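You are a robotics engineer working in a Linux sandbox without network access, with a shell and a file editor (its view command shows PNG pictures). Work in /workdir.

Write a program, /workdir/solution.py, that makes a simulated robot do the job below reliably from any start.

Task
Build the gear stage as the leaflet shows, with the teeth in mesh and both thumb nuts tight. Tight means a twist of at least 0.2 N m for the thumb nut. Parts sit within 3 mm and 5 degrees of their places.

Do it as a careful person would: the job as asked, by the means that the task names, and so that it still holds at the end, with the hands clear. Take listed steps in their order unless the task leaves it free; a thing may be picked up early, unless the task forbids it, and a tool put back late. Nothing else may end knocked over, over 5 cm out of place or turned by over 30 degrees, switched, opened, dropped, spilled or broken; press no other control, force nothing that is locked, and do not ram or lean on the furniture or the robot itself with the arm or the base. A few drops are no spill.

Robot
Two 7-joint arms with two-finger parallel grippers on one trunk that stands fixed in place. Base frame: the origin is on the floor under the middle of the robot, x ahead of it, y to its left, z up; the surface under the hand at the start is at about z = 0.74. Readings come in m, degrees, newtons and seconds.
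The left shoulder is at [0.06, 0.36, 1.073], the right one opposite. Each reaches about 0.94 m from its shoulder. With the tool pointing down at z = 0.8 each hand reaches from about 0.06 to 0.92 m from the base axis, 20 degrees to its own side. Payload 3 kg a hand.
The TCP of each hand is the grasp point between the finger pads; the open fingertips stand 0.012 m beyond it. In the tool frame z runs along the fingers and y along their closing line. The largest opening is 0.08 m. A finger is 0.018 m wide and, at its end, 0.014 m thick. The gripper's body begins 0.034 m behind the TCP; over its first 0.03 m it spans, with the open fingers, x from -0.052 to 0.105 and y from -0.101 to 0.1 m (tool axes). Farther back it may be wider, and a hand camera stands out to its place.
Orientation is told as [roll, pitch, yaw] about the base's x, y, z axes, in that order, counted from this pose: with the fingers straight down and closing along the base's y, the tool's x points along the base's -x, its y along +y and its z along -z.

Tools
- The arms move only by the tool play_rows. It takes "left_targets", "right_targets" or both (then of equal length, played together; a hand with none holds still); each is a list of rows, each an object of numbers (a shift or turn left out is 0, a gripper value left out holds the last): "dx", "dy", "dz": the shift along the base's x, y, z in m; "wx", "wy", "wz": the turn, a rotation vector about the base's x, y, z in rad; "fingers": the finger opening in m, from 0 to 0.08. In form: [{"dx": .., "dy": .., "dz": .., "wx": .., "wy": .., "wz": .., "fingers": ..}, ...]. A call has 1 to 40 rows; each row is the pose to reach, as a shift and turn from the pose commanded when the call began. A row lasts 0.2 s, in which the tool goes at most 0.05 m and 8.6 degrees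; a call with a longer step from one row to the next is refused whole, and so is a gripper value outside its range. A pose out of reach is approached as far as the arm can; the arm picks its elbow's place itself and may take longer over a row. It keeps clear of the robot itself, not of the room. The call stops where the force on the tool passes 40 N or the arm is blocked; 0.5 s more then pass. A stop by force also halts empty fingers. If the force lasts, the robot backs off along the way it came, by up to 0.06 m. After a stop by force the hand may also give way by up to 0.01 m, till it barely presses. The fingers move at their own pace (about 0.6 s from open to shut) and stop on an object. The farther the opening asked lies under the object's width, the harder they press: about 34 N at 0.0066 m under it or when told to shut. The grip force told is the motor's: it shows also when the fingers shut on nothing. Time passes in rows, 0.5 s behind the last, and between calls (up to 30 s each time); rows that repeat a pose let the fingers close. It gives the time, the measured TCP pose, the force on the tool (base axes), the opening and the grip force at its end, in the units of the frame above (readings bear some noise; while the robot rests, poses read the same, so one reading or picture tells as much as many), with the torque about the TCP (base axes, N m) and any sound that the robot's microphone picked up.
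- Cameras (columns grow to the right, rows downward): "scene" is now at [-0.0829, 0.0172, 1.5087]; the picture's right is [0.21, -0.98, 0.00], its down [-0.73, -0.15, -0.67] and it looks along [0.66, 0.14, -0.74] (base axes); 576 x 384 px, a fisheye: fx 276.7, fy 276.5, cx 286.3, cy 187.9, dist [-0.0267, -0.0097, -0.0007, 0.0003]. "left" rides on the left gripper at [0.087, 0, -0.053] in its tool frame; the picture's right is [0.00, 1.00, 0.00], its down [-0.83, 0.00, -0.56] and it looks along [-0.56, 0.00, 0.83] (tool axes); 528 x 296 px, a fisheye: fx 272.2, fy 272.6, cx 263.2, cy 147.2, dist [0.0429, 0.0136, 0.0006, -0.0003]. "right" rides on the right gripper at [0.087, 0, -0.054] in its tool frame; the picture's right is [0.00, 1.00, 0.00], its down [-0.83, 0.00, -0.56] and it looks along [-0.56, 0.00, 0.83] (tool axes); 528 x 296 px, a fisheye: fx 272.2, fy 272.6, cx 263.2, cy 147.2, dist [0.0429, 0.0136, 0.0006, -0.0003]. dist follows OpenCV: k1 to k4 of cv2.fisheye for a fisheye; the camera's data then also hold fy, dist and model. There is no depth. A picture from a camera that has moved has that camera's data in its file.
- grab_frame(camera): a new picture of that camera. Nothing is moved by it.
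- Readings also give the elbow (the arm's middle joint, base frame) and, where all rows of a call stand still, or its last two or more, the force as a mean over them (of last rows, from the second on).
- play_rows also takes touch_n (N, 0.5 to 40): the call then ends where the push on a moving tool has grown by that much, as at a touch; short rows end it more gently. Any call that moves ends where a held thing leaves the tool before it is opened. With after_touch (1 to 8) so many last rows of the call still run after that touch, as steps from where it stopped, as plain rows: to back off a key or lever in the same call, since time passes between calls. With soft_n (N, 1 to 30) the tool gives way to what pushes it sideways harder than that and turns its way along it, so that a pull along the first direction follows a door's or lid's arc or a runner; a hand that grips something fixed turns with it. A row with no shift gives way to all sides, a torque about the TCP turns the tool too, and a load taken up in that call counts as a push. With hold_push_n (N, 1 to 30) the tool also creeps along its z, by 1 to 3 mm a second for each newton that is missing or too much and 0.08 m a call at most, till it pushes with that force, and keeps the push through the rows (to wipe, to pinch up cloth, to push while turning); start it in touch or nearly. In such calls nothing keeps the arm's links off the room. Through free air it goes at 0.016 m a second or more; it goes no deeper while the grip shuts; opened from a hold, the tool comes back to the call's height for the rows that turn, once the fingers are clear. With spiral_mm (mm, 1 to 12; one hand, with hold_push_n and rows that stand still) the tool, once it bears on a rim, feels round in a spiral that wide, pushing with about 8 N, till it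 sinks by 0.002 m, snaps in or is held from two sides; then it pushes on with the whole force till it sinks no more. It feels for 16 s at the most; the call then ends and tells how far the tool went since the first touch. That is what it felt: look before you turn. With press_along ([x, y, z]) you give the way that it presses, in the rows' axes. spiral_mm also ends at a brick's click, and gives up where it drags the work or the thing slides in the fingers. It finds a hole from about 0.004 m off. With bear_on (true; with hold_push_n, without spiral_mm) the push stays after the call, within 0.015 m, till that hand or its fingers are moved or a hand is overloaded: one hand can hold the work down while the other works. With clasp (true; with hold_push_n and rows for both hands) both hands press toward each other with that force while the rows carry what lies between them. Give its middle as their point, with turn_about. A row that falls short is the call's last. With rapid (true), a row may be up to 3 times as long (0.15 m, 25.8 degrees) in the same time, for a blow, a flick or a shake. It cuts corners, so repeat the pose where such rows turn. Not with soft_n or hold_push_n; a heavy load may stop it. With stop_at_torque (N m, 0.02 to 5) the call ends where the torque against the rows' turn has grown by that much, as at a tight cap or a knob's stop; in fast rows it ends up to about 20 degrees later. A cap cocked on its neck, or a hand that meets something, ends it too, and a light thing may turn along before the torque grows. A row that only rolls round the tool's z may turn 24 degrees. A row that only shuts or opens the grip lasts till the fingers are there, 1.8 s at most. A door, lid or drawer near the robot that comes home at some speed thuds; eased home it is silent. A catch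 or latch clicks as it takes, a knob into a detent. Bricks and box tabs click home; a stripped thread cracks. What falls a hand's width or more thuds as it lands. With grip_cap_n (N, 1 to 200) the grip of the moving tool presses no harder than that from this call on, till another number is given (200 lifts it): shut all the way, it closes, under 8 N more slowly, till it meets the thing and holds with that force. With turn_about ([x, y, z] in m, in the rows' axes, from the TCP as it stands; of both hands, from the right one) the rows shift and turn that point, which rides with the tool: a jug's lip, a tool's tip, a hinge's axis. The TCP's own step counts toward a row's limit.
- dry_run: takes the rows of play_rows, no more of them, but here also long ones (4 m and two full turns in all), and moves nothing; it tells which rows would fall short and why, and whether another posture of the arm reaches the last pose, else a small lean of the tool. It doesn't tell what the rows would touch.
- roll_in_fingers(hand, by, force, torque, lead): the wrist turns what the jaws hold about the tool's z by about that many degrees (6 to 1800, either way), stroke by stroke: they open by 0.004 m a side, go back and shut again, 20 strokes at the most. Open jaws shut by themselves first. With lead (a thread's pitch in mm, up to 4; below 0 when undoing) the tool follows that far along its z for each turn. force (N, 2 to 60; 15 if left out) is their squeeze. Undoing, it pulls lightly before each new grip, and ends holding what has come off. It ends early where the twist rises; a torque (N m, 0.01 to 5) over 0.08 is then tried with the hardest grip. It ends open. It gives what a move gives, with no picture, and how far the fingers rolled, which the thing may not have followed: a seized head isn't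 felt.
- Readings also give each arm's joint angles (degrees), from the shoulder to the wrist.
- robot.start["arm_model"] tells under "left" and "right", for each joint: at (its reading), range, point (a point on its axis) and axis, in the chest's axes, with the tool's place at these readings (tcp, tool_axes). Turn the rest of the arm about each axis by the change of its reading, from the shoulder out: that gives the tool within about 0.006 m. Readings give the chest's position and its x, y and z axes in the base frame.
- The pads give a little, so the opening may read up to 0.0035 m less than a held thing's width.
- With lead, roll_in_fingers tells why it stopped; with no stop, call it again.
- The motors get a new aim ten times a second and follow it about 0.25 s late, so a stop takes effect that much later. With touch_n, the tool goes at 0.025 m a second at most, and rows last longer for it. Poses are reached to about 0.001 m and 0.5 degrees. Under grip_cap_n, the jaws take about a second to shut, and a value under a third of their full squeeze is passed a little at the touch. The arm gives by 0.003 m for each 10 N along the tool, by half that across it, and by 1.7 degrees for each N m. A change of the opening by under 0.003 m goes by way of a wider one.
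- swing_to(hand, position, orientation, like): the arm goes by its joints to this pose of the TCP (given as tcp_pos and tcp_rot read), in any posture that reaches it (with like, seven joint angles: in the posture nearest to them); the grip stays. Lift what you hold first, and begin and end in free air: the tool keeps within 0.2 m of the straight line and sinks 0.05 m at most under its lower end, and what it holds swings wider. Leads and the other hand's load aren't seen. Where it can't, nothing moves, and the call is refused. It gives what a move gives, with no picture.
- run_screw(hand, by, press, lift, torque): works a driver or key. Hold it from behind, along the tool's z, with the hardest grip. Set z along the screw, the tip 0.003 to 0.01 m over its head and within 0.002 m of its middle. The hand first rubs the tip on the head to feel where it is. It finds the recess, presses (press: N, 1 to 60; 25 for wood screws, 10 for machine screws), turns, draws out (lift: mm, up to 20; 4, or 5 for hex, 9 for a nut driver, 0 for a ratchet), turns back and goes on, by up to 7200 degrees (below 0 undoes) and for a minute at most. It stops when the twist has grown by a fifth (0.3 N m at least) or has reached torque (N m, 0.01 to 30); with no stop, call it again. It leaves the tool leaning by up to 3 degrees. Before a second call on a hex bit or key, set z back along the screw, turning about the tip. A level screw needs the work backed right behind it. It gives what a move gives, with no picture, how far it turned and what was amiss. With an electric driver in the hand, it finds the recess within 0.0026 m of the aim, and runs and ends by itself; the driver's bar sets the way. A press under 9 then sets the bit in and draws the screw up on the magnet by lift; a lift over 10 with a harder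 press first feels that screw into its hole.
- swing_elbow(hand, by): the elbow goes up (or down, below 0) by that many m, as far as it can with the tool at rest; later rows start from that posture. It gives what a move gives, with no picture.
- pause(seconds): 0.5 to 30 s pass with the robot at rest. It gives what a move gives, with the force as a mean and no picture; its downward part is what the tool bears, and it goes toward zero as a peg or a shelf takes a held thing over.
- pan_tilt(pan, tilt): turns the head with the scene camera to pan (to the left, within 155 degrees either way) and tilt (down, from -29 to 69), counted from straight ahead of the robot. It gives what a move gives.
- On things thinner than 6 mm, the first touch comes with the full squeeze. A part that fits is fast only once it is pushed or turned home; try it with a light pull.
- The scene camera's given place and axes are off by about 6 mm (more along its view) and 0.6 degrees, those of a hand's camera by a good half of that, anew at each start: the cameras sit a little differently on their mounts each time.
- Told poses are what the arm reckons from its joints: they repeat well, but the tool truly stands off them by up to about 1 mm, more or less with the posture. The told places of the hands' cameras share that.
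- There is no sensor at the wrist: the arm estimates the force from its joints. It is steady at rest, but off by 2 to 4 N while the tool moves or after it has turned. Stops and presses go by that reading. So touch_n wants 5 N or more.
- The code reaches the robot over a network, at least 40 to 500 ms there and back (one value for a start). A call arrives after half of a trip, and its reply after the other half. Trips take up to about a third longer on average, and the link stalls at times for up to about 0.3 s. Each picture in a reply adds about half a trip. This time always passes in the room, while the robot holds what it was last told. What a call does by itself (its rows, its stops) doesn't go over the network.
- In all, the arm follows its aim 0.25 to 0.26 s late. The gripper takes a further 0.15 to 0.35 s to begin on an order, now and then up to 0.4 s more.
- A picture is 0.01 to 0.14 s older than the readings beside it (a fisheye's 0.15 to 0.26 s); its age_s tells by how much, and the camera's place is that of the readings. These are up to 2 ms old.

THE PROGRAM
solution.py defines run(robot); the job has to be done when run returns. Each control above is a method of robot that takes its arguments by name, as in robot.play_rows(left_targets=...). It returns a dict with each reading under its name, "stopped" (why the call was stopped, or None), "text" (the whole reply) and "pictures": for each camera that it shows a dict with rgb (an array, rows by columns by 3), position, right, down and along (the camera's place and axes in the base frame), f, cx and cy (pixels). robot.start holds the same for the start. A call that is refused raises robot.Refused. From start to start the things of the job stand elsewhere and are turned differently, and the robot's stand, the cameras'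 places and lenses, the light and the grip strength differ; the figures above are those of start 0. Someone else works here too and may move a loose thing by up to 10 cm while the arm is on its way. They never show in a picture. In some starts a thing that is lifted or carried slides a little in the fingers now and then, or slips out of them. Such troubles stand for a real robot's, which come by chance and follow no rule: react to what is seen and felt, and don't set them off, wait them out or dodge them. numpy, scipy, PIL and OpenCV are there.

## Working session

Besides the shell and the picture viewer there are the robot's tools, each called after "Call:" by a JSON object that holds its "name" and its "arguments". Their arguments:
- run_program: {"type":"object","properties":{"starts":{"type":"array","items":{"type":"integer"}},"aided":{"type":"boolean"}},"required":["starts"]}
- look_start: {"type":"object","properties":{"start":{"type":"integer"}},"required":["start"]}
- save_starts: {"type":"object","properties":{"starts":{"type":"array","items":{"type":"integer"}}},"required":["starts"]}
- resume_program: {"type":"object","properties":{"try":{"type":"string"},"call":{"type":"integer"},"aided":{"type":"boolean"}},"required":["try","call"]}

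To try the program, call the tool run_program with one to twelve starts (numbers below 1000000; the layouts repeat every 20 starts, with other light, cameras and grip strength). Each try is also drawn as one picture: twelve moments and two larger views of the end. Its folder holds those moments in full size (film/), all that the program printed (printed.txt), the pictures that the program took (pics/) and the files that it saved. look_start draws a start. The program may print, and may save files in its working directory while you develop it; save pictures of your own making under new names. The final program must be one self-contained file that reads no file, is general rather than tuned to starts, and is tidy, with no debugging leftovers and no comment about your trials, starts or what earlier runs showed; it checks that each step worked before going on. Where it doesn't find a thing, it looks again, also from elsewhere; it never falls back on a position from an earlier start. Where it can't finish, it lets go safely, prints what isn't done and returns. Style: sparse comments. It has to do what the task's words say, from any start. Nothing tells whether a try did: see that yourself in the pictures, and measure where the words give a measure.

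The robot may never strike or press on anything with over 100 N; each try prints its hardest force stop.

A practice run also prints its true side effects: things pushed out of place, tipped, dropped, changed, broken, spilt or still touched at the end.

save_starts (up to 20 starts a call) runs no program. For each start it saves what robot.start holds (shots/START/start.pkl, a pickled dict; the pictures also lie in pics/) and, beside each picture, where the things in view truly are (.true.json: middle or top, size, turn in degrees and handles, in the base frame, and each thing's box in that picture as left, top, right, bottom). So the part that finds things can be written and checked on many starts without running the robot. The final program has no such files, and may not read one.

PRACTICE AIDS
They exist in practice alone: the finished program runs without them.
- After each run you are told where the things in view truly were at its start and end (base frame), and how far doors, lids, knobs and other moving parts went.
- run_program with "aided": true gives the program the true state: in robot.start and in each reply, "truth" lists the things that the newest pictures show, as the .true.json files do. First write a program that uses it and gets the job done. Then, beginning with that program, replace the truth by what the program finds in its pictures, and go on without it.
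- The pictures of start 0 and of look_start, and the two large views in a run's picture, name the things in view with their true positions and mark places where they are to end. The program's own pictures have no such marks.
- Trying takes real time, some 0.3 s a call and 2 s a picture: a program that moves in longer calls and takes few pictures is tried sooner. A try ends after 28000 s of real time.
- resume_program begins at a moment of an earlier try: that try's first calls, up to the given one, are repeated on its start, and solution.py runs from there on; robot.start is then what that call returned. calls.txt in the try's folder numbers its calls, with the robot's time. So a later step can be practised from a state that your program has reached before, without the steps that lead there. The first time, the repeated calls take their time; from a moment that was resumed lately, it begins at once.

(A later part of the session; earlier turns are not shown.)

```bash
cd /workdir && sed -n 1,290p src/h_job.py
```

```text
def seat_of(kind, xy, foot):
    return Frame((*xy, foot + HALVES[kind]))


# The leaflet's steps: a kind of part, the places along the plate that take one, and the height of its foot there.
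STEPS = [(kind, [seat_of(kind, (0, y), foot) for y in places]) for kind, places, foot in (
    ("pin", AXLES.values(), PLATE_TOP),
    ("pinion", [AXLES["motor"]], BUSH_TOP), ("short spacer", [AXLES["output"]], BUSH_TOP),
    ("double gear", [AXLES["middle"]], BUSH_TOP), ("output gear", [AXLES["output"]], BUSH_TOP + 0.011),
    ("long spacer", [AXLES["motor"]], BUSH_TOP + 0.010), ("short spacer", [AXLES["middle"]], BUSH_TOP + 0.021),
    ("bar", [0.0], SHOULDER), ("nut", STUDS, SHOULDER + 0.008))]
HOLDER_SEATS = [seat_of("pin", xy, BOARD_TOP) for xy in HOLDERS]
THREAD, THREAD_PITCH, STROKE, NUT_GRIP, TIGHT = 0.0075, 0.00125, 175, 28, 0.2
SEEN = 0.22
# Sideways shifts with which a part that does not go in feels for its way.
PECKS = np.vstack([(0, 0), circle(0.001, sides=6)[[0, 3, 1, 4, 2, 5]], circle(0.0022, sides=12)])


def family(kind):
    return ("long spacer", "short spacer") if "spacer" in kind else (kind,)


def fit_to_insert(hold, upright):
    """Whether a part can go to its place as it is held, or must first be set down."""
    if hold.kind == "pin":
        return lean_of(-hold.frame.axis) < 70 and hold.frame.pos @ hold.frame.axis < -0.005
    return hold.plain and (upright or hold.kind not in ("nut", *family("spacer")))


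def least_score(kind):
    """What a part in a socket must score to count as seen; an empty socket is more like some parts than others."""
    return 0.25 if kind in ("pin", "bar", "nut") else 0.12


class Crew:
    """Both arms: one works while the other waits at its side."""

    def __init__(self, robot):
        self.robot, self.hands = robot, [Hand(robot, side) for side in ("left", "right")]
        self.hand, self.out, self.kits, self.bench, self.hold = None, list(self.hands), {}, None, None

    def use(self, hand):
        self.park(but=hand if abs(hand.swivel) < 95 else None)
        self.hand, self.out, self.bench.kit = hand, [hand], self.kits[hand]

    def park(self, but=None):
        for self.hand in [hand for hand in self.out if hand is not but]:
            hand, pos = self.hand, np.multiply(PARKING, (1, self.hand.sign, 1))
            try:
                self.travel(pos, (0, 0, 0))
            except Trouble:
                if np.linalg.norm(hand.pos - pos) > 0.25:
                    raise
            if abs(hand.swivel - PARKED_JOINTS[2]) > 25 or np.linalg.norm(hand.pos - pos) > 0.01:
                hand.unwind(pos)
            self.out.remove(hand)

    def handiest(self, point, goal=None):
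        """The hand for a thing at the point that is to go to the goal."""
        def cost(hand):
            leans = turn(np.outer((0, 0.45, -0.45), unit(np.cross(UP, point - hand.shoulder)))) @ TOOL_DOWN
            here = min(*hand.strain(Frame([point] * 3, leans)) + (0, 1, 1), 3 + np.linalg.norm(point - hand.shoulder))
            there = 0 if goal is None else min(hand.strain(Frame(goal, TOOL_DOWN)), 2)
            failures = sum(np.linalg.norm((pos - point)[:2]) < 0.1 for pos, _ in hand.failed)
            return here + there + 0.4 * failures + 0.1 * (hand is not self.hand)

        return min(self.hands, key=cost)

    def holding(self):
        return self.hold is not None and self.hand.grips(self.hold.width)

    def check_hold(self):
        if self.hold and not self.holding():
            raise Trouble(f"the {self.hold.kind} is not in the fingers")

    def check(self, done, what):
        self.check_hold()
        if not done:
            raise Trouble(f"{what} ({self.hand.reply['stopped'] or 'out of reach'})")

    def skin(self):
        """Points on the hand and on what it holds."""
        if self.hold is None:
            return OPEN_HAND
        return np.vstack([COARSE_BODY, finger_skin(self.hold.width, self.hold.width)[::3], self.hold.frame.out(RIMS[self.hold.kind])])

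    def travel(self, pos, angles, fingers=None):
        hand, goal = self.hand, (np.array(pos, float), np.array(angles, float))
        corners = route(hand, self.bench, goal, self.skin())
        if self.hold:
            done = hand.go(*corners[0], step=0.02) and (len(corners) == 1 or hand.go(*goal, via=corners[1:-1], step=0.03))
        else:
            done = hand.go(*goal, via=corners[:-1], fingers=fingers)
        if not done and (self.holding() or not self.hold):
            hand.failed.append(goal)
        self.check(done, "the way was not free")

    def lift(self):
        """Up above the studs; where the arm cannot rise straight, also toward the middle of its reach."""
        hand = self.hand
        for aside in (0, 0.05):
            height = TABLE_Z + STUD_TOP + 0.02 - hand.tool.out(self.skin())[:, 2].min()
            inward = unit((hand.shoulder + (0.45, 0, 0) - hand.pos) * (1, 1, 0))
            done = height < 0.002 or hand.go(hand.pos + height * UP + aside * inward, step=0.02)
            if done or hand.reply["stopped"]:
                return self.check(done, "the lift was stopped")
        raise Trouble("the arm cannot rise")

    def let_go(self):
        self.hand.grip(self.hand.read("opening") + 0.011)
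        self.hold = None

    def look_at(self, point, looks, taken=(), **options):
        for _ in range(3):
            pose = viewpoint(self.hand, self.bench, point, looks, taken, **options)
            try:
                self.travel(*pose, fingers=0.08)
                return self.hand.look()
            except Trouble as trouble:
                print(trouble)
                self.lift()
        raise Trouble(f"no look at {np.round(point, 2)}")

    def look_at_all(self, wishes):
        """The views that can be had of (point, looks, heading)."""
        views = []
        for point, looks, heading in wishes:
            try:
                views.append(self.look_at(point, looks, heading=heading))
            except Trouble as trouble:
                print(trouble)
        return views

    def shift_kit(self, kit):
        change = kit.times(self.bench.kit.inverse())
        self.kits = {hand: change.times(old) for hand, old in self.kits.items()}
        self.bench.kit = kit


class Finder(Crew):
    """Finds the kit, the leaflet and the parts."""

    def __init__(self, robot):
        super().__init__(robot)
        self.hints, self.refuted = [], []

    def find_kit(self):
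        views = []
        for x, pitch in ((0.42, 5), (0.52, -5), (0.36, 15)):
            for hand in self.hands:
                hand.go((x, 0.25 * hand.sign, 1.1), (0, pitch, 0), fingers=0.08, via=[(np.append(hand.pos[:2], 1.08), None)])
            views += [hand.look() for hand in self.hands]
            kit_score, kit = locate(KIT_OUTLINE, kit_probes(), views, (0.52, 0), (0.2, 0.3))
            leaflet_score, leaflet = locate(LEAFLET_OUTLINE, leaflet_probes(), views, kit.out((0.31, 0, 0)), (0.12, 0.3))
            if kit_score > 0.65 and leaflet_score > 0.4:
                self.bench, self.kits = Bench(kit, leaflet), dict.fromkeys(self.hands, kit)
                return
        raise Stuck("the kit and its leaflet were not found")

    def overview(self, heading):
        """Views of this hand's half of the table."""
        sign = self.hand.sign
        points = self.bench.kit.out([(x, y * sign, BOARD_TOP) for x, y in ((-0.04, 0.3), (0.2, 0.3), (0.2, 0.09), (-0.04, 0.09))])
        return self.look_at_all([(point, FAR_LOOKS, heading * sign) for point in points])

    def calibrate(self, views):
        plate = self.bench.kit.out((0, 0, PLATE_TOP))
        for looks in (NEAR_LOOKS[:3], NEAR_LOOKS[3:]):
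            views = views + self.look_at_all([(plate, looks, self.hand.sign * yaw) for yaw in (30, -45, -120, -195)])
            score, self.kits[self.hand] = calibrate(views, self.bench.kit)
            if score > 0.35:
                return
        raise Stuck("the gear plate is not clearly seen")

    def take_stock(self):
        self.find_kit()
        views = []
        for hand in self.hands[::-1]:
            self.use(hand)
            own = self.overview(0)
            self.calibrate(own)
            views += [view.without([]) for view in own]
        bench = self.bench
        bench.kit = self.kits[self.hand]
        bench.leaflet = fit_level(LEAFLET_OUTLINE, views, bench.leaflet, 0.004)[1]
        self.note([Part("pin", bench.kit.times(seat), 1.0) for seat in HOLDER_SEATS], 3)
        self.note([Part("bar", bench.kit.times(seat_of("bar", (BAR_X, 0), BAR_REST)), 1.0)], 1)
        spots = self.table_spots()
        spots = spots[fixture_solids(bench.kit)[0].distance(raised(spots, TABLE_Z + 0.01)) > 0.005]
        for kind, count in (("output gear", 1), ("double gear", 1), ("pinion", 1), ("short spacer", 3), ("nut", 2)):
            self.note(self.scan(kind, views, spots, count + 2), count)

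    def refit_kit(self):
        """Looks where the plate is now, since the board may have been shifted."""
        plate, views = self.bench.kit.out((0, 0, PLATE_TOP)), []
        self.use(self.handiest(plate))
        for _ in range(3):
            views.append(self.look_at(plate, NEAR_LOOKS, views))
        score, kit = fit_level(KIT_OUTLINE, [view.without(self.bench.parts()) for view in views], self.bench.kit, 0.003)
        if score < 0.3:
            score, kit = locate(KIT_OUTLINE, kit_probes(), views + self.overview(0), plate, 0.12)
            score -= 0.3
        if score >= 0.3:
            self.shift_kit(kit)

    def table_spots(self):
        spots = self.bench.kit.out(raised(grid((TABLE_X - 0.07, 0), np.subtract(TABLE_HALF, (0.074, 0.1))), 0.015))
        local = self.bench.leaflet.into(spots)
        reached = np.isfinite([hand.strain(Frame(spots + (shift, 0, 0), TOOL_DOWN)) for hand in self.hands for shift in (0, -0.08)])
        return spots[((local[:, 0] < 0) | (np.abs(local[:, 1]) > LEAFLET_HALF)) & reached.any(0), :2]

    def note(self, parts, count):
        """Keeps all as hints, and the likely ones as things in the way."""
        self.hints = parts + self.hints
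        self.bench.loose += [part for rank, part in enumerate(parts) if rank < count or part.score > SEEN]

    def forget(self, part):
        self.hints = [other for other in self.hints if other is not part]
        self.bench.loose = [other for other in self.bench.loose if other is not part]

    def sockets(self, kind):
        """The frames, in the kit's, where a part of that kind could stand in a hole or on a pin or stud."""
        def stack(y):
            return [(name, seat) for name, seat in self.bench.built if abs(seat.pos[1] - y) < 0.001]

        if kind == "pin":
            return HOLDER_SEATS + [seat for seat in STEPS[0][1] if not stack(seat.pos[1])]
        if kind == "bar":
            return STEPS[-2][1]
        if kind == "nut":
            return [seat for seat in STEPS[-1][1] if not stack(seat.pos[1])]
        feet = {y: max([BUSH_TOP] + [seat.pos[2] + HALVES[name] for name, seat in stack(y) if name != "pin"]) for y in AXLES.values()}
        return [seat_of(kind, (0, y), foot) for y, foot in {**feet, **dict.fromkeys(STUDS, SHOULDER)}.items()]

    def scan(self, kind, views, spots, most, close=False):
        """New parts of the kind's family near the spots, the likeliest first."""
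        bench = self.bench
        relief, found = bench.relief(kind), []
        others = fixture_solids(bench.kit)[1:] + bench.parts() if kind == "pin" or not close else []
        others += [] if close else prints(bench.kit) + leaflet_solids(bench.leaflet)[:1]
        masked = [view.without(others) for view in views]
        refuted = [part.frame.pos for part in self.refuted if part.kind in family(kind) and not close]
        tries = most + min(len(refuted), 6)
        for name in family(kind):
            found += [Part(name, rested(name, frame, relief), score) for score, frame in search(name, masked, relief, spots, tries)]
            for frame in map(bench.kit.times, self.sockets(name)):
                near = showing(views, frame.pos[None])
                taken = any(np.linalg.norm(part.frame.pos - frame.pos) < 0.01 for part in bench.loose)
                if near and not taken and np.linalg.norm(spots - frame.pos[:2], axis=1).min() < 0.005:
                    score, frame = fit_standing(name, near, frame)
                    found += [Part(name, frame, score + 0.05)] if score > least_score(name) + 0.04 else []
        parts = []
        found = [part._replace(score=part.score * 0.6 ** sum(np.linalg.norm(pos - part.frame.pos) < 0.02 for pos in refuted)) for part in found]
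        for part in sorted(found, key=lambda part: -part.score):
            if all(np.linalg.norm(part.frame.pos - other.frame.pos) > 0.015 for other in parts):
                parts.append(part)
        return parts[:most]

    def look_around(self, kind, point):
        point = np.append(point[:2], TABLE_Z + 0.015)
        self.use(self.handiest(point))
        views = [self.look_at(point, FAR_LOOKS)]
        views.append(self.look_at(point, FAR_LOOKS, views))
        spots = self.table_spots()
        self.note(self.scan(kind, views, spots[np.linalg.norm(spots - point[:2], axis=1) < 0.14], 2), 0)

    def survey(self, kind, heading):
        views = []
        for hand in sorted(self.hands, key=lambda hand: hand is not self.hand):
            self.use(hand)
            views += self.overview(heading)
        self.note(self.scan(kind, views, self.table_spots(), 3), 0)

    def inspect(self, hint):
        """The part that close looks from two sides show at the hint, or None."""
        views, point = [], hint.frame.pos
        for _ in range(4):
            views.append(self.look_at(point, NEAR_LOOKS, views, but=hint))
            if len(views) > 1:
                self.forget(hint)
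                parts = self.scan(hint.kind, views[-2:], grid(point, 0.018, 0.003), 1, close=True)
                if not parts or parts[0].score < 0.1:
                    return None
                if parts[0].score > SEEN + 0.05 and (hint.kind == "pin" or fit_standing(parts[0].kind, views[-1:], parts[0].frame)[0] > 0.1):
                    self.note(parts, 1)
                    return parts[0]
        return None
```

```bash
cd /workdir && sed -n 290,560p src/h_job.py
```

```text
    def nearest_seat(self, seats, part):
        return min(seats, key=lambda seat: np.linalg.norm(self.bench.kit.out(seat.pos) - part.frame.pos))

    def find(self, kind, seats):
        """A part of that kind, seen from close by the hand that is best placed to take it to one of the seats."""
        checked = []
        for heading in (None, 0, -60, 50):
            if heading is not None:
                self.survey(kind, heading)
            while hints := [part for part in self.hints if part.kind in family(kind) and part not in checked]:
                hint = min(hints, key=lambda part: (part.kind != kind, part not in self.bench.loose))
                expected = hint in self.bench.loose and (heading is None or hint.score > 0.3)
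                self.use(self.handiest(hint.frame.pos, self.bench.kit.out(self.nearest_seat(seats, hint).pos)))
                part = self.inspect(hint)
                if part is None:
                    self.refuted.append(hint)
                    if expected:
                        self.look_around(kind, hint.frame.pos)
                elif part.kind == kind:
                    return part
                checked.append(part)
        raise Stuck(f"no {kind} was found")


class Builder(Finder):
    """Picks the parts up and puts them in their places."""

    def __init__(self, robot):
        super().__init__(robot)
        self.undone, self.picked = [kind for kind, seats in STEPS for _ in seats], None

    def reach_for(self, part):
        """Brings the open fingers round a part; returns the hold that they will have."""
        hand, grasp = self.hand, choose_grasp(self.hand, self.bench, part)
        if grasp is None:
            hand.failed.append((part.frame.pos, hand.angles))
            raise Trouble(f"the {hand.side} hand cannot grip it where it lies")
        pos, angles = grasp.pose
        self.travel(pos + 0.07 * UP, angles, fingers=grasp.opening)
        self.check(hand.go(pos + 0.03 * UP, step=0.02), "the way down was not free")
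        if hand.feel(pos[2]):
            hand.rise(0.0007)
            if hand.pos[2] > pos[2] + 0.003:
                hand.failed.append(grasp.pose)
                raise Trouble("the fingers met something on their way down")
        self.forget(part)
        return grasp.hold

    def pick(self, part):
        hand = self.hand
        self.hold, self.picked = self.reach_for(part), part
        hand.grip(0.0)
        self.check_hold()
        step, _ = way_out(self.bench, self.hold, hand.tool)
        self.check(not step.any() or hand.go(hand.pos + step, step=0.005), "it is caught")

    def reckon(self, view):
        """Updates the hold by a view of the fingers."""
        score, frame = fit_held(self.hold.kind, view, self.hold.frame)
        if score > 0.1:
            self.hold = self.hold._replace(frame=frame)

    def follow_kit(self, view):
        held = solids_of(self.hold.kind, view.tool.times(self.hold.frame))
        views, kit = [view.without(self.bench.parts() + held)], self.bench.kit
        score, fit = fit_level(KIT_OUTLINE, views, kit, 0.003)
        if score > 0.3 and score > borne_out(KIT_OUTLINE, views, kit[None], 0)[0] + 0.2:
            self.shift_kit(fit)

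    def insert(self, seat, mouth):
        """Lowers the held part till it stands at the seat; at the height of the mouth its hole or its foot must find its way."""
        hand, kind, first = self.hand, self.hold.kind, self.hold
        pose = plan_seating(hand, self.bench, first, self.bench.kit.times(seat))
        if pose is None:
            raise Trouble("it cannot be put in as it is held")
        depth = mouth - (seat.pos[2] - HALVES[kind])
        self.travel(pose[0] + (depth + 0.022) * UP, pose[1])
        view = hand.look()
        self.reckon(view)
        self.follow_kit(view)
        goal = self.bench.kit.times(seat)
        axes = goal.times(Frame((0, 0, 0), self.bench.kit.axes.T @ tool_axes(pose[1]) @ first.frame.axes)).axes @ self.hold.frame.axes.T
        angles = hand.stances(Frame([pose[0]], [axes]))[0][0]
        pos, lowest = goal.pos - axes @ self.hold.frame.pos, (goal.pos - axes @ first.frame.pos)[2]
        self.check(hand.go(pos + (depth + 0.008) * UP, angles, step=0.01), "the way down was not free")
        shifts, force = list(PECKS), 8
        for _ in range(len(PECKS) + 8):
            hand.feel(min(lowest, pos[2]) - 0.003, force)
            self.check_hold()
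            if hand.tool.out(self.hold.frame.pos)[2] > goal.pos[2] + 0.002:
                self.reckon(hand.look())
            short = hand.tool.out(self.hold.frame.pos)[2] - goal.pos[2]
            if short < 0.002:
                return
            if "gear" in kind and short < 0.013:
                # Tooth stands on tooth.
                hand.go(angles=hand.angles + (0, 0, 2.2), pos=hand.pos + 0.0025 * UP, via=[(hand.pos + 0.0025 * UP, None)])
                force = 8
            elif shifts:
                clear = hand.pos + max(depth + 0.002 - short, 0.002) * UP
                hand.go(np.append(pos[:2] + shifts.pop(0), clear[2]), via=[(clear, None)], step=0.01)
                force = 13
            else:
                break
        raise Trouble(f"it stops {short * 1000:.0f} mm above its place")

    def lay_down(self):
        """Sets the held part down where it can be gripped anew from above."""
        hand, hold, bench = self.hand, self.hold, self.bench
        if hold.kind == "pin" and hold.plain:
            seats = [seat for seat in HOLDER_SEATS if clearance(bench.kit.out([seat.pos]), bench.parts()) > 0.01]
            seats = [seat for seat in seats if plan_seating(hand, bench, hold, bench.kit.times(seat))]
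            if seats:
                self.insert(seats[0], HOLDER_TOP)
                return self.leave(bench.kit.out(seats[0].pos))
        on_side, on_foot = (laying(hold, flipped)[1] for flipped in (True, False))
        pose = plan_laying(hand, bench, hold, on_side < (30 if hold.kind == "pin" else on_foot - 20), self.hands)
        if pose is None:
            raise Stuck(f"there is no room to set the {hold.kind} down")
        self.travel(pose[0] + 0.06 * UP, pose[1])
        self.check(hand.go(pose[0] + 0.016 * UP, step=0.02), "the way down was not free")
        hand.feel(pose[0][2] - 0.003, force=6)
        return self.leave(hand.tool.out(hold.frame.pos))

    def leave(self, pos):
        part = Part(self.hold.kind, Frame(pos), 1.0)
        self.let_go()
        self.note([part], 1)
        return part

    def turn_nut(self, degrees, pos, pace):
        """Grips the nut, turns it clockwise and lets go; returns the twist that the letting go relieved."""
        hand, width = self.hand, GRIPS["nut"][1]
        hand.grip(0.0, grip_cap_n=NUT_GRIP)
        gripped = hand.grips(width)
        turned = gripped and hand.go(pos, hand.angles - (0, 0, degrees), degrees=pace)
        wound = hand.read("ft_torque")[2]
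        hand.grip(width + 0.011)
        if not gripped:
            raise Trouble("it is not between the fingers")
        return (wound - hand.read("ft_torque")[2]) * turned

    def screw(self, seat, height):
        """Runs the nut between the open fingers down from that height, till they slip on it, and measures its twist."""
        hand, sink, twist = self.hand, THREAD_PITCH * STROKE / 360, 0.0
        low = np.append(hand.pos[:2], TABLE_Z + seat.pos[2] + GRIPS["nut"][0])
        start = (0, 0, hand.easy_yaw(low) + STROKE / 2)
        for _ in range(4):
            self.check(hand.go(low + height * UP, start), "the turn was stopped")
            for level in np.arange(height, -0.001, -sink):
                self.check(hand.go(angles=start, degrees=22), "the turn was stopped")
                self.turn_nut(STROKE, low + max(level - sink, 0) * UP, 22)
            # The fingers bear the most twist on a flat of the knurl, so short turns try every phase.
            for _ in range(14):
                twist = max(twist, self.turn_nut(2.3, low, 1.2))
                if twist > TIGHT + 0.02:
                    return
            height = 0.001
        if twist < TIGHT / 2:
            raise Trouble("it does not get tight")
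        if twist < TIGHT:
            print(f"Not sure that a nut is tight: the fingers slip on it at {twist:.2f} N m.")

    def seated(self, part):
        """Whether a look, or more from other sides, shows the part where it was left."""
        views = [self.hand.look()]
        while True:
            score, frame = fit_standing(part.kind, views, part.frame)
            off = frame.pos - part.frame.pos
            if score > least_score(part.kind) and np.hypot(*off[:2]) < 0.0025 and -0.004 < off[2] < 0.0025:
                return True
            if len(views) == 3:
                return False
            views.append(self.look_at(part.frame.pos, NEAR_LOOKS, views, but=part))

    def attempt(self, kind, seats):
        """Fetches a part and brings it nearer to its place; returns the seat if it is now there."""
        part = self.find(kind, seats)
        seat, height = self.nearest_seat(seats, part), THREAD * (kind == "nut")
        off, upright = self.bench.kit.into(part.frame.pos) - seat.pos, lean_of(part.frame.axis) < 1
        if not upright or np.hypot(*off[:2]) > 0.0025 or off[2] > height + 0.002:
            self.pick(part)
            if not fit_to_insert(self.hold, upright):
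                self.lay_down()
                return self.lift()
            mouth = BUSH_TOP if kind == "pin" else STUD_TOP if kind in ("bar", "nut") else PIN_TOP
            self.insert(seat.nudged([0, 0, height, 0, 0, 0]), mouth)
            part = self.leave(self.bench.kit.out(seat.pos))
        elif kind == "nut":
            self.reach_for(part)
            part, height = Part(kind, self.bench.kit.times(seat), 1.0), max(off[2], 0)
            self.note([part], 1)
        if kind == "nut":
            self.screw(seat, height)
        self.lift()
        if not self.seated(part):
            raise Trouble("it is not seen in its place")
        self.forget(part)
        return seat

    def recover(self):
        """Leaves the hand empty and clear, and looks for what may have moved."""
        lost, place = None if self.holding() else self.hold, self.hand.pos
        if lost:
            self.let_go()
        self.lift()
        if self.hold:
            self.lay_down()
            self.lift()
        if lost and np.linalg.norm((place - self.picked.frame.pos)[:2]) < 0.03:
            self.note([self.picked], 1)
        elif lost:
            self.look_around(lost.kind, place)
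        else:
            self.refit_kit()

    def install(self, kind, seats):
        upset = False
        for _ in range(10):
            try:
                if upset:
                    self.recover()
                upset, seat = False, self.attempt(kind, seats)
                if seat:
                    return seat
            except (Trouble, self.robot.Refused) as trouble:
                print(f"{kind}: {trouble}")
                upset = True
        raise Stuck(f"the {kind} would not go in its place")

    def build(self):
        self.take_stock()
        for kind, seats in STEPS:
            free = list(seats)
            while free:
                seat = self.install(kind, free)
                free.remove(seat)
                self.bench.built.append((kind, seat))
                self.undone.remove(kind)
            for part in [part for part in self.hints if not set(family(part.kind)) & set(self.undone)]:
                self.forget(part)

    def finish(self):
        """Sets down what is still held and takes the hands clear."""
        def set_down():
            if self.holding():
                self.lift()
                self.lay_down()

        def open_fingers():
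            if self.hold:
                self.let_go()

        for step in (set_down, open_fingers, self.lift, self.park) if self.bench and self.hand else ():
            try:
                step()
            except (Stuck, Trouble, self.robot.Refused) as problem:
                print(problem)


def run(robot):
    builder = Builder(robot)
    try:
        builder.build()
        print("The gear stage is built.")
    except (Stuck, Trouble, robot.Refused) as problem:
        print(f"Stopped: {problem}. Not in place: {', '.join(builder.undone)}.")
    finally:
        builder.finish()
```

```bash
cd /workdir && cat src/e_parts.py; cat devhook.py; cat brief.sh; cat drops.py d_pins.py d_offset.py; cat evalflip.py
```

```text
def teeth(radius, count):
    spoke = (np.arange(count) + 0.5 * (count > 14)) * 2 * np.pi / count
    tooth = np.array([(radius - 0.0044, -0.0016), (radius - 0.0004, -0.0008), (radius - 0.0004, 0.0008), (radius - 0.0044, 0.0016)])
    return np.vstack([tooth @ turn(UP * a)[:2, :2].T for a in spoke])


def outline_of(kind):
    if kind == "bar":
        holes = [circle(0.0044 if y in STUDS else 0.0053, (0, y), 12) for y in (*STUDS, *AXLES.values())]
        return Outline(*[loop(rectangle(BAR_HALF), face * BAR_HALF[2], face, piece=0.007) for face in (1, -1)],
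                       *[loop(hole, face * BAR_HALF[2], face, outward=-1) for hole in holes for face in (1, -1)])
    if kind == "pin":
        return Outline(contour(0.005, -0.0266, 0.0266), *[loop(circle(0.005), face * 0.0266, face) for face in (1, -1)],
                       *[loop(circle(0.0033, sides=12), face * 0.029, face, outward=-1) for face in (1, -1)])
    tiers, bore = SHAPES[kind]
    pieces = []
    for radius, bottom, top, count in tiers:
        rim = teeth(radius, count) if count else circle(radius)
        pieces += [loop(rim, top, 1, piece=0.006, sort=TOOTHED if count else PLAIN), loop(rim, bottom, -1, piece=0.006, sort=TOOTHED if count else PLAIN)]
        pieces += [] if count else [contour(radius, bottom, top)]
    for z, face in (tiers[0][1], -1), (tiers[-1][2], 1):
        middle, along, *faces = loop(circle(bore, sides=14), z, face, outward=-1)
        pieces.append((middle, along * (3 if kind == "nut" else 1.5), *faces))
    if kind == "nut":
        middle, along, first, second, _ = contour(*tiers[-1][:3], sides=16, piece=0.006)
        pieces.append((middle, along / 2, first, first, np.zeros(len(middle))))
    radius, bottom, top, count = max(tiers)
    return Outline(*pieces, disc=(radius - (0.0045 if count else 0.0005), (bottom + top) / 2) if len(tiers) > 1 else None, balance=0.8)


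def core_of(kind):
    """Points within a part, whose pixels have its colour from whatever side it is seen."""
    if kind == "bar":
        return np.array([(x, y, 0) for x in (-0.009, 0.009) for y in np.linspace(-0.1, 0.1, 8)])
    if kind == "pin":
        return np.outer(np.linspace(-0.025, 0.025, 8), UP)
    radius, bottom, top, _ = max(SHAPES[kind][0])
    return np.column_stack([circle(0.68 * radius, sides=10), (bottom + top) / 2 + (top - bottom) * np.tile([0.2, -0.2], 5)])


def rim_of(kind):
    """Points on which a part may rest."""
    if kind == "bar":
        return box_skin(-np.array(BAR_HALF), BAR_HALF, 0.008)
    rings = [(r * 0.97, z) for r, bottom, top, _ in SHAPES[kind][0] for z in np.linspace(bottom, top, 2 + int((top - bottom) / 0.015))]
    rings += [(r * share, z) for r, z in (rings[0], rings[-1]) for share in ((0.6, 0.2) if r > 0.02 else (0.45,) if r > 0.01 else ())]
    return np.array([(*xy, z) for r, z in rings for xy in circle(r, sides=int(6 + 450 * r))])


KINDS = (*SHAPES, "bar")
OUTLINES, CORES, RIMS = ({kind: make(kind) for kind in KINDS} for make in (outline_of, core_of, rim_of))
HALVES = {kind: rim[:, 2].max() for kind, rim in RIMS.items()}
SKETCHES = {kind: outline.thinned(3) for kind, outline in OUTLINES.items()}


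def tinge(kind, views, frames):
    """For each view and frame: the shares of a part's core that have its colour, that count, and that are in the picture."""
    return np.array([v.at(v.colour(kind), frames.out(CORES[kind])).mean(1) for v in views]).transpose(2, 0, 1)


def likeness(kind, views, frames, blur):
    """How well the views bear out a part at each of the frames, by its edges and its colour."""
    found, due = np.sum([(SKETCHES if blur > 1.5 else OUTLINES)[kind].agreement(v, frames, blur) for v in views], 0)
    tint, seen, shown = tinge(kind, views, frames)
    usual = sum(share * v.FOCAL / np.linalg.norm(frames.pos - v.camera.pos, axis=1) for share, v in zip(shown, views))
    # A standing pin mirrors the ground and has no colour of its own.
    off_colour = np.maximum(0.75 - tint.sum(0) / (seen.sum(0) + 0.1), 0) * (kind != "pin")
    return found / np.sqrt((due + 20) * (usual * OUTLINES[kind].length + 20)) - 0.4 * off_colour


def band(view, frames, blur, along, across):
    """How much of the edges runs with a pin's axis, at these distances along it and across the line of sight."""
    side = unit(np.cross(frames.axis, frames.pos - view.camera.pos))
    along, across = (g.reshape(-1, 1) for g in np.meshgrid(along, across))
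    points = frames.pos[:, None] + along * frames.axis[:, None] + (across + 0.0012 * side[:, None, 2:]) * side[:, None]
    dx, dy = unit(np.diff(view.pixels(view.camera.into(frames.out([-0.01 * UP, 0.01 * UP]))), axis=1)[:, 0]).T
    found = view.at(view.field(blur), points).mean(1)
    return found[:, 0] * (dx * dx - dy * dy) + found[:, 1] * 2 * dx * dy


def loose_likeness(kind, views, frames, blur):
    """Any straight edge is like a pin's, so all views must agree on a loose one, and its edges must end where it does."""
    if kind != "pin":
        return likeness(kind, views, frames, blur)
    lying, across = np.abs(frames.axis[:, 2]).mean() < 0.8, np.linspace(-0.0035, 0.0035, 6)
    blur = max(blur, 1.5 * lying)
    ends = np.mean([[band(v, frames, blur, np.multiply(end, (0.03, 0.034, 0.04)), across) for end in (1, -1)] for v in views], 0)
    if lying:
        # A lying pin shows a band of gleams rather than an outline.
        along, (tint, seen, _) = np.linspace(-0.025, 0.025, 8), tinge(kind, views, frames).sum(1)
        each = [band(v, frames, blur, along, across) - 0.25 * band(v, frames, blur, along, (-0.008, 0.008)) for v in views]
        each = each / np.sqrt(seen / len(views) + 0.1) - 0.2 * np.maximum(0.75 - tint / (seen + 0.1), 0)
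    else:
        each = [0.7 * likeness(kind, [v], frames, blur) for v in views]
    return (np.mean(each, 0) + np.min(each, 0) - 2 * ends.max(0).clip(-0.05)) * (0.7 if len(views) > 1 else 0.45)


class Relief:
    """The heights of the known things over the table, to tell where a part can rest."""

    CELL, HALF = 0.002, 300

    def __init__(self, kit, solids):
        self.kit, heights = kit, np.zeros((2 * self.HALF + 1,) * 2, np.float32)
        for solid in solids:
            points = kit.into(solid.corners())
            outline = cv2.convexHull(np.round(points[:, :2] / self.CELL + self.HALF).astype(np.int32))
            heights = np.maximum(heights, cv2.fillConvexPoly(np.zeros_like(heights), outline, float(points[:, 2].max())))
        self.heights = np.dstack([cv2.erode(heights, np.ones((3, 3))), cv2.dilate(heights, np.ones((3, 3)))])

    def under(self, points):
        """The least and the greatest height close to each point."""
        cells = np.clip(np.round(self.kit.into(points)[..., :2] / self.CELL) + self.HALF, 0, 2 * self.HALF).astype(int)
        return self.heights[cells[..., 1], cells[..., 0]] + self.kit.pos[2]

    def settle(self, kind, frames):
        rim = frames.out(RIMS[kind])
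        frames.pos[:, 2] += (self.under(rim)[..., 0] - rim[..., 2]).max(1)

    def unrest(self, kind, frames):
        """How far a part at each frame sinks into something, or lacks support on some side of its middle."""
        rim = frames.out(RIMS[kind])
        gaps = rim[..., 2:] - self.under(rim)
        on_side = (rim - frames.pos[:, None])[..., :2] @ circle(1.0, sides=8).T > -0.003
        return np.maximum(-gaps[..., 0].min(1), np.where(on_side, gaps[..., 1:], 1.0).min(1).max(1))


def postures(kind):
    """Axes for the ways in which a part may lie."""
    if kind == "bar":
        return yawed(np.arange(0, 180, 4))
    tiers = SHAPES[kind][0]
    leans = (52, 70, 80, 90) if kind == "pin" else (0, 14, 32, 52, 70, 90) + (110, 128, 148, 166, 180) * (len(tiers) > 1)
    around = 36 if kind == "pin" else 18
    turns = [(lean, b) for lean in leans for b in np.linspace(0, 360, 1 + int(around * np.sin(np.radians(lean)) ** 0.6), False)]
    return Rotation.from_euler("yz", turns, degrees=True).as_matrix()


def moved(frame, p):
    """Frames shifted by p[:3], tipped by p[3:5] and spun by p[5], the turns about their own axes."""
    return Frame(frame.pos + p[..., :3], frame.axes @ turn(p[..., 3:6] * (1, 1, 0)) @ turn(p[..., 3:6] * UP))


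def polish(kind, score, shift, tip):
    """Climbs to the best shift, tip and spin of a part, trying every phase of its teeth on the way."""
    counts = [count for *_, count in SHAPES.get(kind, [[]])[0] if count]
    spread = np.array([*np.broadcast_to(shift, 3), *np.broadcast_to(tip, 2), 0.02 * (kind == "bar")])
    best, _ = climb(lambda p: score(p, 1.5), spread, 8)
    if counts:
        spread[5] = 0.7 / max(counts)
        crowd = np.tile([best, 0 * best], (300, 1)) + np.random.default_rng(1).standard_normal((600, 6)) * spread * 0.5
        crowd[:, 5] = np.linspace(0, 2 * np.pi / min(counts), len(crowd))
        best = crowd[score(crowd, 0).argmax()]
    return climb(lambda p: score(p, 0), spread * 0.4, 16, start=best)


def refine(kind, views, frame, relief):
    def score(p, blur):
        frames = moved(frame, p)
        return loose_likeness(kind, views, frames, blur) - (50 if kind == "pin" else 20) * np.maximum(relief.unrest(kind, frames) - 0.0012, 0)

    tip = 0.0 if kind == "pin" and lean_of(frame.axis) < 5 else min(0.15, 0.002 / np.linalg.norm(RIMS[kind], axis=1).max())
    best, value = polish(kind, score, 0.002, tip)
    return value, moved(frame, best)


def showing(views, points):
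    return [v for v in views if v.at(np.uint8(v.open), points[None]).any()]


def search(kind, views, relief, spots, most=6):
    """The likeliest places of a part near the spots (x, y), as (score, frame), the best first."""
    points = np.column_stack([spots, np.zeros(len(spots))])
    points[:, 2] = relief.under(points)[:, 0] + 0.007
    ring = np.column_stack([circle(0.7 * np.abs(CORES[kind][:, 0]).max() + 0.003, sides=8), np.zeros(8)])
    tint, seen, _ = sum(v.at(v.colour(kind), points + ring[:, None]).mean(0) for v in views).T
    busy = sum(v.at(v.clutter(kind in ("pin", "bar")), points + ring[:, None]).mean(0) for v in views) / (seen + 0.1)
    busy *= (seen > 0.6) & (tint > 0.4 * seen)
    likely, axes = points[busy > max(0.02, np.sort(busy)[-900:][0])], postures(kind)
    batches = [(chunk, axes) for chunk in np.array_split(likely, len(likely) * len(axes) // 4000 + 1)]
    if kind == "pin":
        batches += [(chunk, yawed([0])) for chunk in np.array_split(points, len(points) // 4000 + 1)]
    tried, size = [], np.linalg.norm(RIMS[kind], axis=1).max()
    for chunk, axes in (batch for batch in batches if len(batch[0])):
        frames = Frame(np.repeat(chunk, len(axes), 0), np.tile(axes, (len(chunk), 1, 1)))
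        relief.settle(kind, frames)
        frames, near = frames[relief.unrest(kind, frames) < 0.003 + 0.1 * size], showing(views, chunk)
        tried += [(loose_likeness(kind, near, frames, 2), frames.pos, frames.axes)] if near and len(frames.pos) else []
    if not tried:
        return []
    scores, pos, axes = (np.concatenate(c) for c in zip(*tried))
    lean = np.digitize(lean_of(axes[..., 2]), (5, 40, 80, 100, 140))
    found, reach = [], max(0.013, 0.8 * size)
    while len(found) < most and scores.max() > 0.03:
        here = np.linalg.norm(pos - pos[scores.argmax()], axis=1) < reach
        firsts = [np.where(here & (lean == c), scores, -1).argmax() for c in np.unique(lean[here])]
        near = showing(views, pos[None, scores.argmax()])
        fits = [refine(kind, near, Frame(pos[i], axes[i]), relief) for i in firsts if near and scores[i] > 0.3 * scores.max()]
        found.append(max(fits, key=lambda fit: fit[0], default=(0.0, None)))
        scores[here] = -1
    return sorted((fit for fit in found if fit[0] > 0), key=lambda fit: -fit[0])


def fit_standing(kind, views, frame):
    """Fits a part that stands on or in a socket, at the frame or somewhat above; returns the score and the frame."""
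    rises = np.outer(np.arange(0, 0.015, 0.001), np.eye(6)[2])
    starts = rises[[0, likeness(kind, views, moved(frame, rises), 1.5).argmax()]]

    def score(p, blur):
        return likeness(kind, views, moved(frame, p), blur) - 0.01 * ((p[:, :3] / (0.001, 0.001, 0.006)) ** 2).sum(1)

    value, best = best_polish(kind, score, starts, (0.0008, 0.0008, 0.0012), 0.0)
    return value, moved(frame, best)


def best_polish(kind, score, starts, shift, tip):
    fits = [polish(kind, lambda p, blur: score(p + start, blur), shift, tip) for start in starts]
    return max(((value, p + start) for (p, value), start in zip(fits, starts)), key=lambda fit: fit[0])


def fit_held(kind, view, held):
    """Fits a part between the pads, where it may have slid or tipped; returns the score and its frame in the tool's."""
    tip, slide = np.abs(held.axes[1, :2]), np.eye(6)
    slide[:3, :3] = np.cross((0, 1, 0), -held.axis), (0, 1, 0), -held.axis
    usual = np.array([0.0003, 0.0005, 0.002, 0.03, 0.03] if kind == "bar" else [0.0005, 0.0005, 0.01, 0.012, 0.012])

    def score(p, blur):
        doubt = np.log1p(((p[:, :5] / usual) ** 2).sum(1))
        return likeness(kind, [view], view.tool.times(moved(held, p @ slide)), blur) - 0.03 * doubt

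    slides = np.array([(x, 0, z, *(tip * a), 0) for x, z in grid((0, 0.005), (0.012, 0.011), 0.002) for a in np.arange(-5, 6) / 10])
    starts = np.zeros(6), slides[score(slides, 1.5).argmax()]
    value, best = best_polish(kind, score, starts, (0.0006, 0.0003, 0.002), 0.015 * tip)
    return value, moved(held, best * (1, 0, 1, 1, 1, 0) @ slide)


def rested(kind, frame, relief):
    """The frame set exactly upright, level or upside down, if the part can rest that way where it lies."""
    if kind == "bar" or len(SHAPES[kind][0]) == 1:
        frame = Frame(frame.pos, frame.axes @ TOOL_DOWN) if frame.axis[2] < 0 else frame
    lean = lean_of(frame.axis)
    off = np.radians(90 * round(lean / 90) - lean)
    even = frame.nudged([[0, 0, 0, *(off * unit(np.cross(UP, frame.axis)))]])
    relief.settle(kind, even)
    fits = abs(off) * np.linalg.norm(RIMS[kind], axis=1).max() < 0.003 and abs(off) < 0.2
    return even[0] if fits and abs(even.pos[0, 2] - frame.pos[2]) < 0.004 and relief.unrest(kind, even)[0] < 0.001 else frame


import pickle, time, traceback, resource
LOG, PICS = open("log.txt", "w"), []
def log(*a):
    print(*[np.round(x, 4) if isinstance(x, (np.ndarray, float, np.floating)) else x for x in a], file=LOG, flush=True)
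np.set_printoptions(suppress=True, linewidth=200)
TRUTH, NAMES = {}, {'pinion': 'brass pinion', 'nut': 'thumb nut', 'pin': 'axle pin', 'bar': 'bridge bar'}
def truth_of(kind, pos):
    T = [t for t in TRUTH.get('now') or [] if t['name'] == NAMES.get(kind, kind)]
    if not T: return ''
    t = min(T, key=lambda t: np.linalg.norm(t['centre'] - pos))
    return 'err %s tilt %s' % (np.round((pos - t['centre']) * 1e3, 1), t['tilt'])
class Spy:
    def __init__(s, r): s.r, s.start, s.Refused, s.n, s.t, s.last = r, r.start, r.Refused, 0, 0, r.start
    def __getattr__(s, name):
        def call(**k):
            s.n += 1; out = getattr(s.r, name)(**k); s.t = out.get('t', s.t)
            if name == 'grab_frame':
                TRUTH['now'] = out.get('truth'); side = k['camera']
                PICS.append(('%d' % s.n, side, out['pictures'][side], out.get('truth'), {a: b for a, b in s.last.items() if a not in ('pictures', 'text', 'truth', 'arm_model')}))
                log('   #%d pic %d %s' % (s.n, len(PICS) - 1, side))
            else:
                s.last = out; side = k.get('hand') or ('left' if 'left_targets' in k else 'right')
                opts = {a: b for a, b in k.items() if 'targets' not in a}; extra = [l for l in out['text'].split('\n') if not l.startswith(('t:', 'left_', 'right_', 'chest', 'head', 'left joints', 'right joints', 'stops so far'))]
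                log('   #%d t%.0f' % (s.n, s.t), side[0], opts or '', *[out[side + '_' + a] for a in ('tcp_pos', 'tcp_rot', 'opening', 'ft_force')], 'q3', out[side + '_joint angles'][2], ' | '.join(extra)[:400])
            return out
        return call
def spy(owner, name, show):
    f = owner[name] if isinstance(owner, dict) else getattr(owner, name)
    def g(*a, **k):
        t = time.process_time(); r = f(*a, **k); log(name.upper(), *show(r, *a), 'cpu %.1f' % (time.process_time() - t)); return r
    owner.__setitem__(name, g) if isinstance(owner, dict) else setattr(owner, name, g)
def pt(p): return '%s %.2f %s lean %.0f %s' % (p.kind, p.score, np.round(p.frame.pos, 4), lean_of(p.frame.axis), truth_of(p.kind, p.frame.pos))
GL = globals()
spy(GL, 'locate', lambda r, *a: (r[0], r[1].pos, r[1].yaw))
spy(GL, 'calibrate', lambda r, v, k: (r[0], r[1].pos, r[1].yaw, 'mount', (v[0].eye.mount.pos - v[0].eye.told.pos) * 1e3, truth_of('gear plate', r[1].pos), MOUNTS.__setitem__(len(MOUNTS), (v[0].eye.mount.pos, v[0].eye.mount.axes, r[1].pos, r[1].axes))))
MOUNTS = {}
spy(Finder, 'scan', lambda r, s, kind, *a: (kind, *['\n      ' + pt(p) for p in r]))
spy(GL, 'choose_grasp', lambda g, h, b, p: (h.side, p.kind) + ((g.cost, g.hold.plain, g.hold.frame.pos, g.opening, *g.pose) if g else (None,)))
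spy(GL, 'fit_held', lambda r, kind, v, h: (kind, r[0], (r[1].pos - h.pos) * 1e3, 'tip %.1f' % np.degrees(np.arccos(min(1, r[1].axis @ h.axis))), truth_of(kind, v.tool.out(r[1].pos))))
spy(GL, 'fit_standing', lambda r, kind, v, f: (kind, len(v), r[0], (r[1].pos - f.pos) * 1e3, truth_of(kind, r[1].pos)))
_follow = Builder.follow_kit
def follow(s, view):
    views, kit = [view.without(s.bench.parts() + solids_of(s.hold.kind, view.tool.times(s.hold.frame)))], s.bench.kit
    score, fit = fit_level(KIT_OUTLINE, views, kit, 0.003)
    log('KIT', score, float(borne_out(KIT_OUTLINE, views, kit[None], 0)[0]), (fit.pos - kit.pos) * 1e3, fit.yaw - kit.yaw); _follow(s, view)
Builder.follow_kit = follow
spy(Builder, 'turn_nut', lambda r, s, d, *a: (d, r))
spy(Finder, 'refit_kit', lambda r, s: (s.bench.kit.pos, s.bench.kit.yaw))
_attempt = Builder.attempt
def attempt(s, kind, seats):
    log('ATTEMPT', kind, 't', s.robot.t)
    try: r = _attempt(s, kind, seats)
    except Trouble as e: log('TROUBLE', kind, e); raise
    log('DONE' if r else 'AGAIN', kind); return r
Builder.attempt = attempt
_run = run
def run(robot):
    r = Spy(robot)
    try: _run(r)
    except Exception: log(traceback.format_exc()); print(traceback.format_exc()[-600:])
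    print('t %.0f calls %d pics %d cpu %.0f mem %d' % (r.t, r.n, len(PICS), time.process_time(), resource.getrusage(0).ru_maxrss // 1024))
    pickle.dump((PICS, MOUNTS), open('log.pkl', 'wb'))
#!/bin/bash
# brief.sh run [from-pattern]: the log without plain moves
grep -v "^   #[0-9]* pic" runs/$1/log.txt | grep -v "^TURN_NUT" | awk '/^   #/{ if ($0 ~ /left the tool|stopped|reach|spiral|touch:|felt/) print; next } {print}' | sed 's/np.float64//g; s/ cpu [0-9.]*//; s/  */ /g' | cut -c1-${2:-190}

RNG, BUILDER = np.random.default_rng(), []
_init = Builder.__init__
def init(s, robot): _init(s, robot); BUILDER.append(s)
Builder.__init__ = init
_travel = Crew.travel
def travel(s, pos, angles, fingers=None):
    hold, hand = s.hold, s.hand
    if not (hold and hold.plain and DROP.get(hold.kind, 0) > 0 and RNG.random() < CHANCE): return _travel(s, pos, angles, fingers)
    DROP[hold.kind] -= 1
    corners = route(hand, s.bench, (np.array(pos, float), np.array(angles, float)), s.skin())
    hand.go(*corners[0], step=0.02); s.check_hold()
    poses = [corners[0]] + [p for a, b in zip(corners, corners[1:]) for p in between(a, b, 0.03, 8)] + [corners[-1]] * 3
    k = RNG.integers(0, min(len(poses) - 2, 18)); start, rows = tool_axes(hand.angles), []
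    for i, (p, a) in enumerate(poses[:k + 3]):
        spin = Rotation.from_matrix(tool_axes(a) @ start.T).as_rotvec()
        rows.append(dict(zip(("dx", "dy", "dz", "wx", "wy", "wz"), map(float, (*(p - hand.pos), *spin))), fingers=hold.width + 0.012 if i >= k else 0.0))
    hand.reply = s.robot.play_rows(**{hand.side + '_targets': rows}); hand.resync(); hand.grip(0.0)
    log('DROP', hold.kind, 'at kit', s.bench.kit.into(poses[min(k + 1, len(poses) - 1)][0])); print('(drop %s)' % hold.kind)
    s.check_hold()
    raise Trouble('still held')
Crew.travel = travel
DROP, CHANCE = {'pin': 3}, 0.7
del STEPS[1:-2]
_build_install = Builder.install
def install(s, kind, seats):
    if kind != 'pin': raise Stuck('pins done')
    return _build_install(s, kind, seats)
Builder.install = install

RNG = np.random.default_rng()
_insert = Builder.insert
def insert(s, seat, mouth):
    a, r = RNG.uniform(0, 6.283), RNG.uniform(0.0012, 0.0024); n, t = s.robot.n, s.robot.t
    off = np.array([np.cos(a), np.sin(a), 0]) * r; kind = s.hold.kind
    follow = Builder.follow_kit; Builder.follow_kit = lambda s, v: None
    try: _insert(s, seat.nudged([*off, 0, 0, 0]), mouth)
    finally:
        Builder.follow_kit = follow
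        log('OFFSET', kind, off * 1e3, 'calls', s.robot.n - n, 't', s.robot.t - t, 'left', (s.hand.tool.out(s.hold.frame.pos) - s.bench.kit.out(seat.pos)) * 1e3)
Builder.insert = insert
from dev import *
R=Run('024_start61'); F=finder(R,1,'left',10); b=F.bench
for kind in ('nut','pinion','double gear','output gear','short spacer','long spacer'):
    print(kind,[len(leaning_holds(kind,f)[0]) for f in (False,True)],[sorted({round(float(np.degrees(np.arctan2(h.frame.axis[0],-h.frame.axis[2])))) for h in leaning_holds(kind,f)[0]}) for f in (False,True)])
    for lean in (90,180):
        if lean==180 and len(SHAPES[kind][0])==1: continue
        out=[]
        for yaw in range(0,360,45):
            f=Frame([(0.42,0.3,0.8)],[yawed(yaw)@turn((0,np.radians(lean),0))]); b.kit=Frame((0.5,0.2,0.74)); b.leaflet=Frame((0.8,0,0.74)); b.built=[]
            f.pos[0,:2]=(0.47,0.44); b.relief(kind).settle(kind,f)
            t=time.time(); g=choose_grasp(F.hand,b,Part(kind,f[0],1))
            out.append('%.1f:%d,%d(left %d)'%(g.cost,*g.pose[1][1:],laying(g.hold,lean>115)[1]) if g else 'None')
        print('  ',lean,*out)
```

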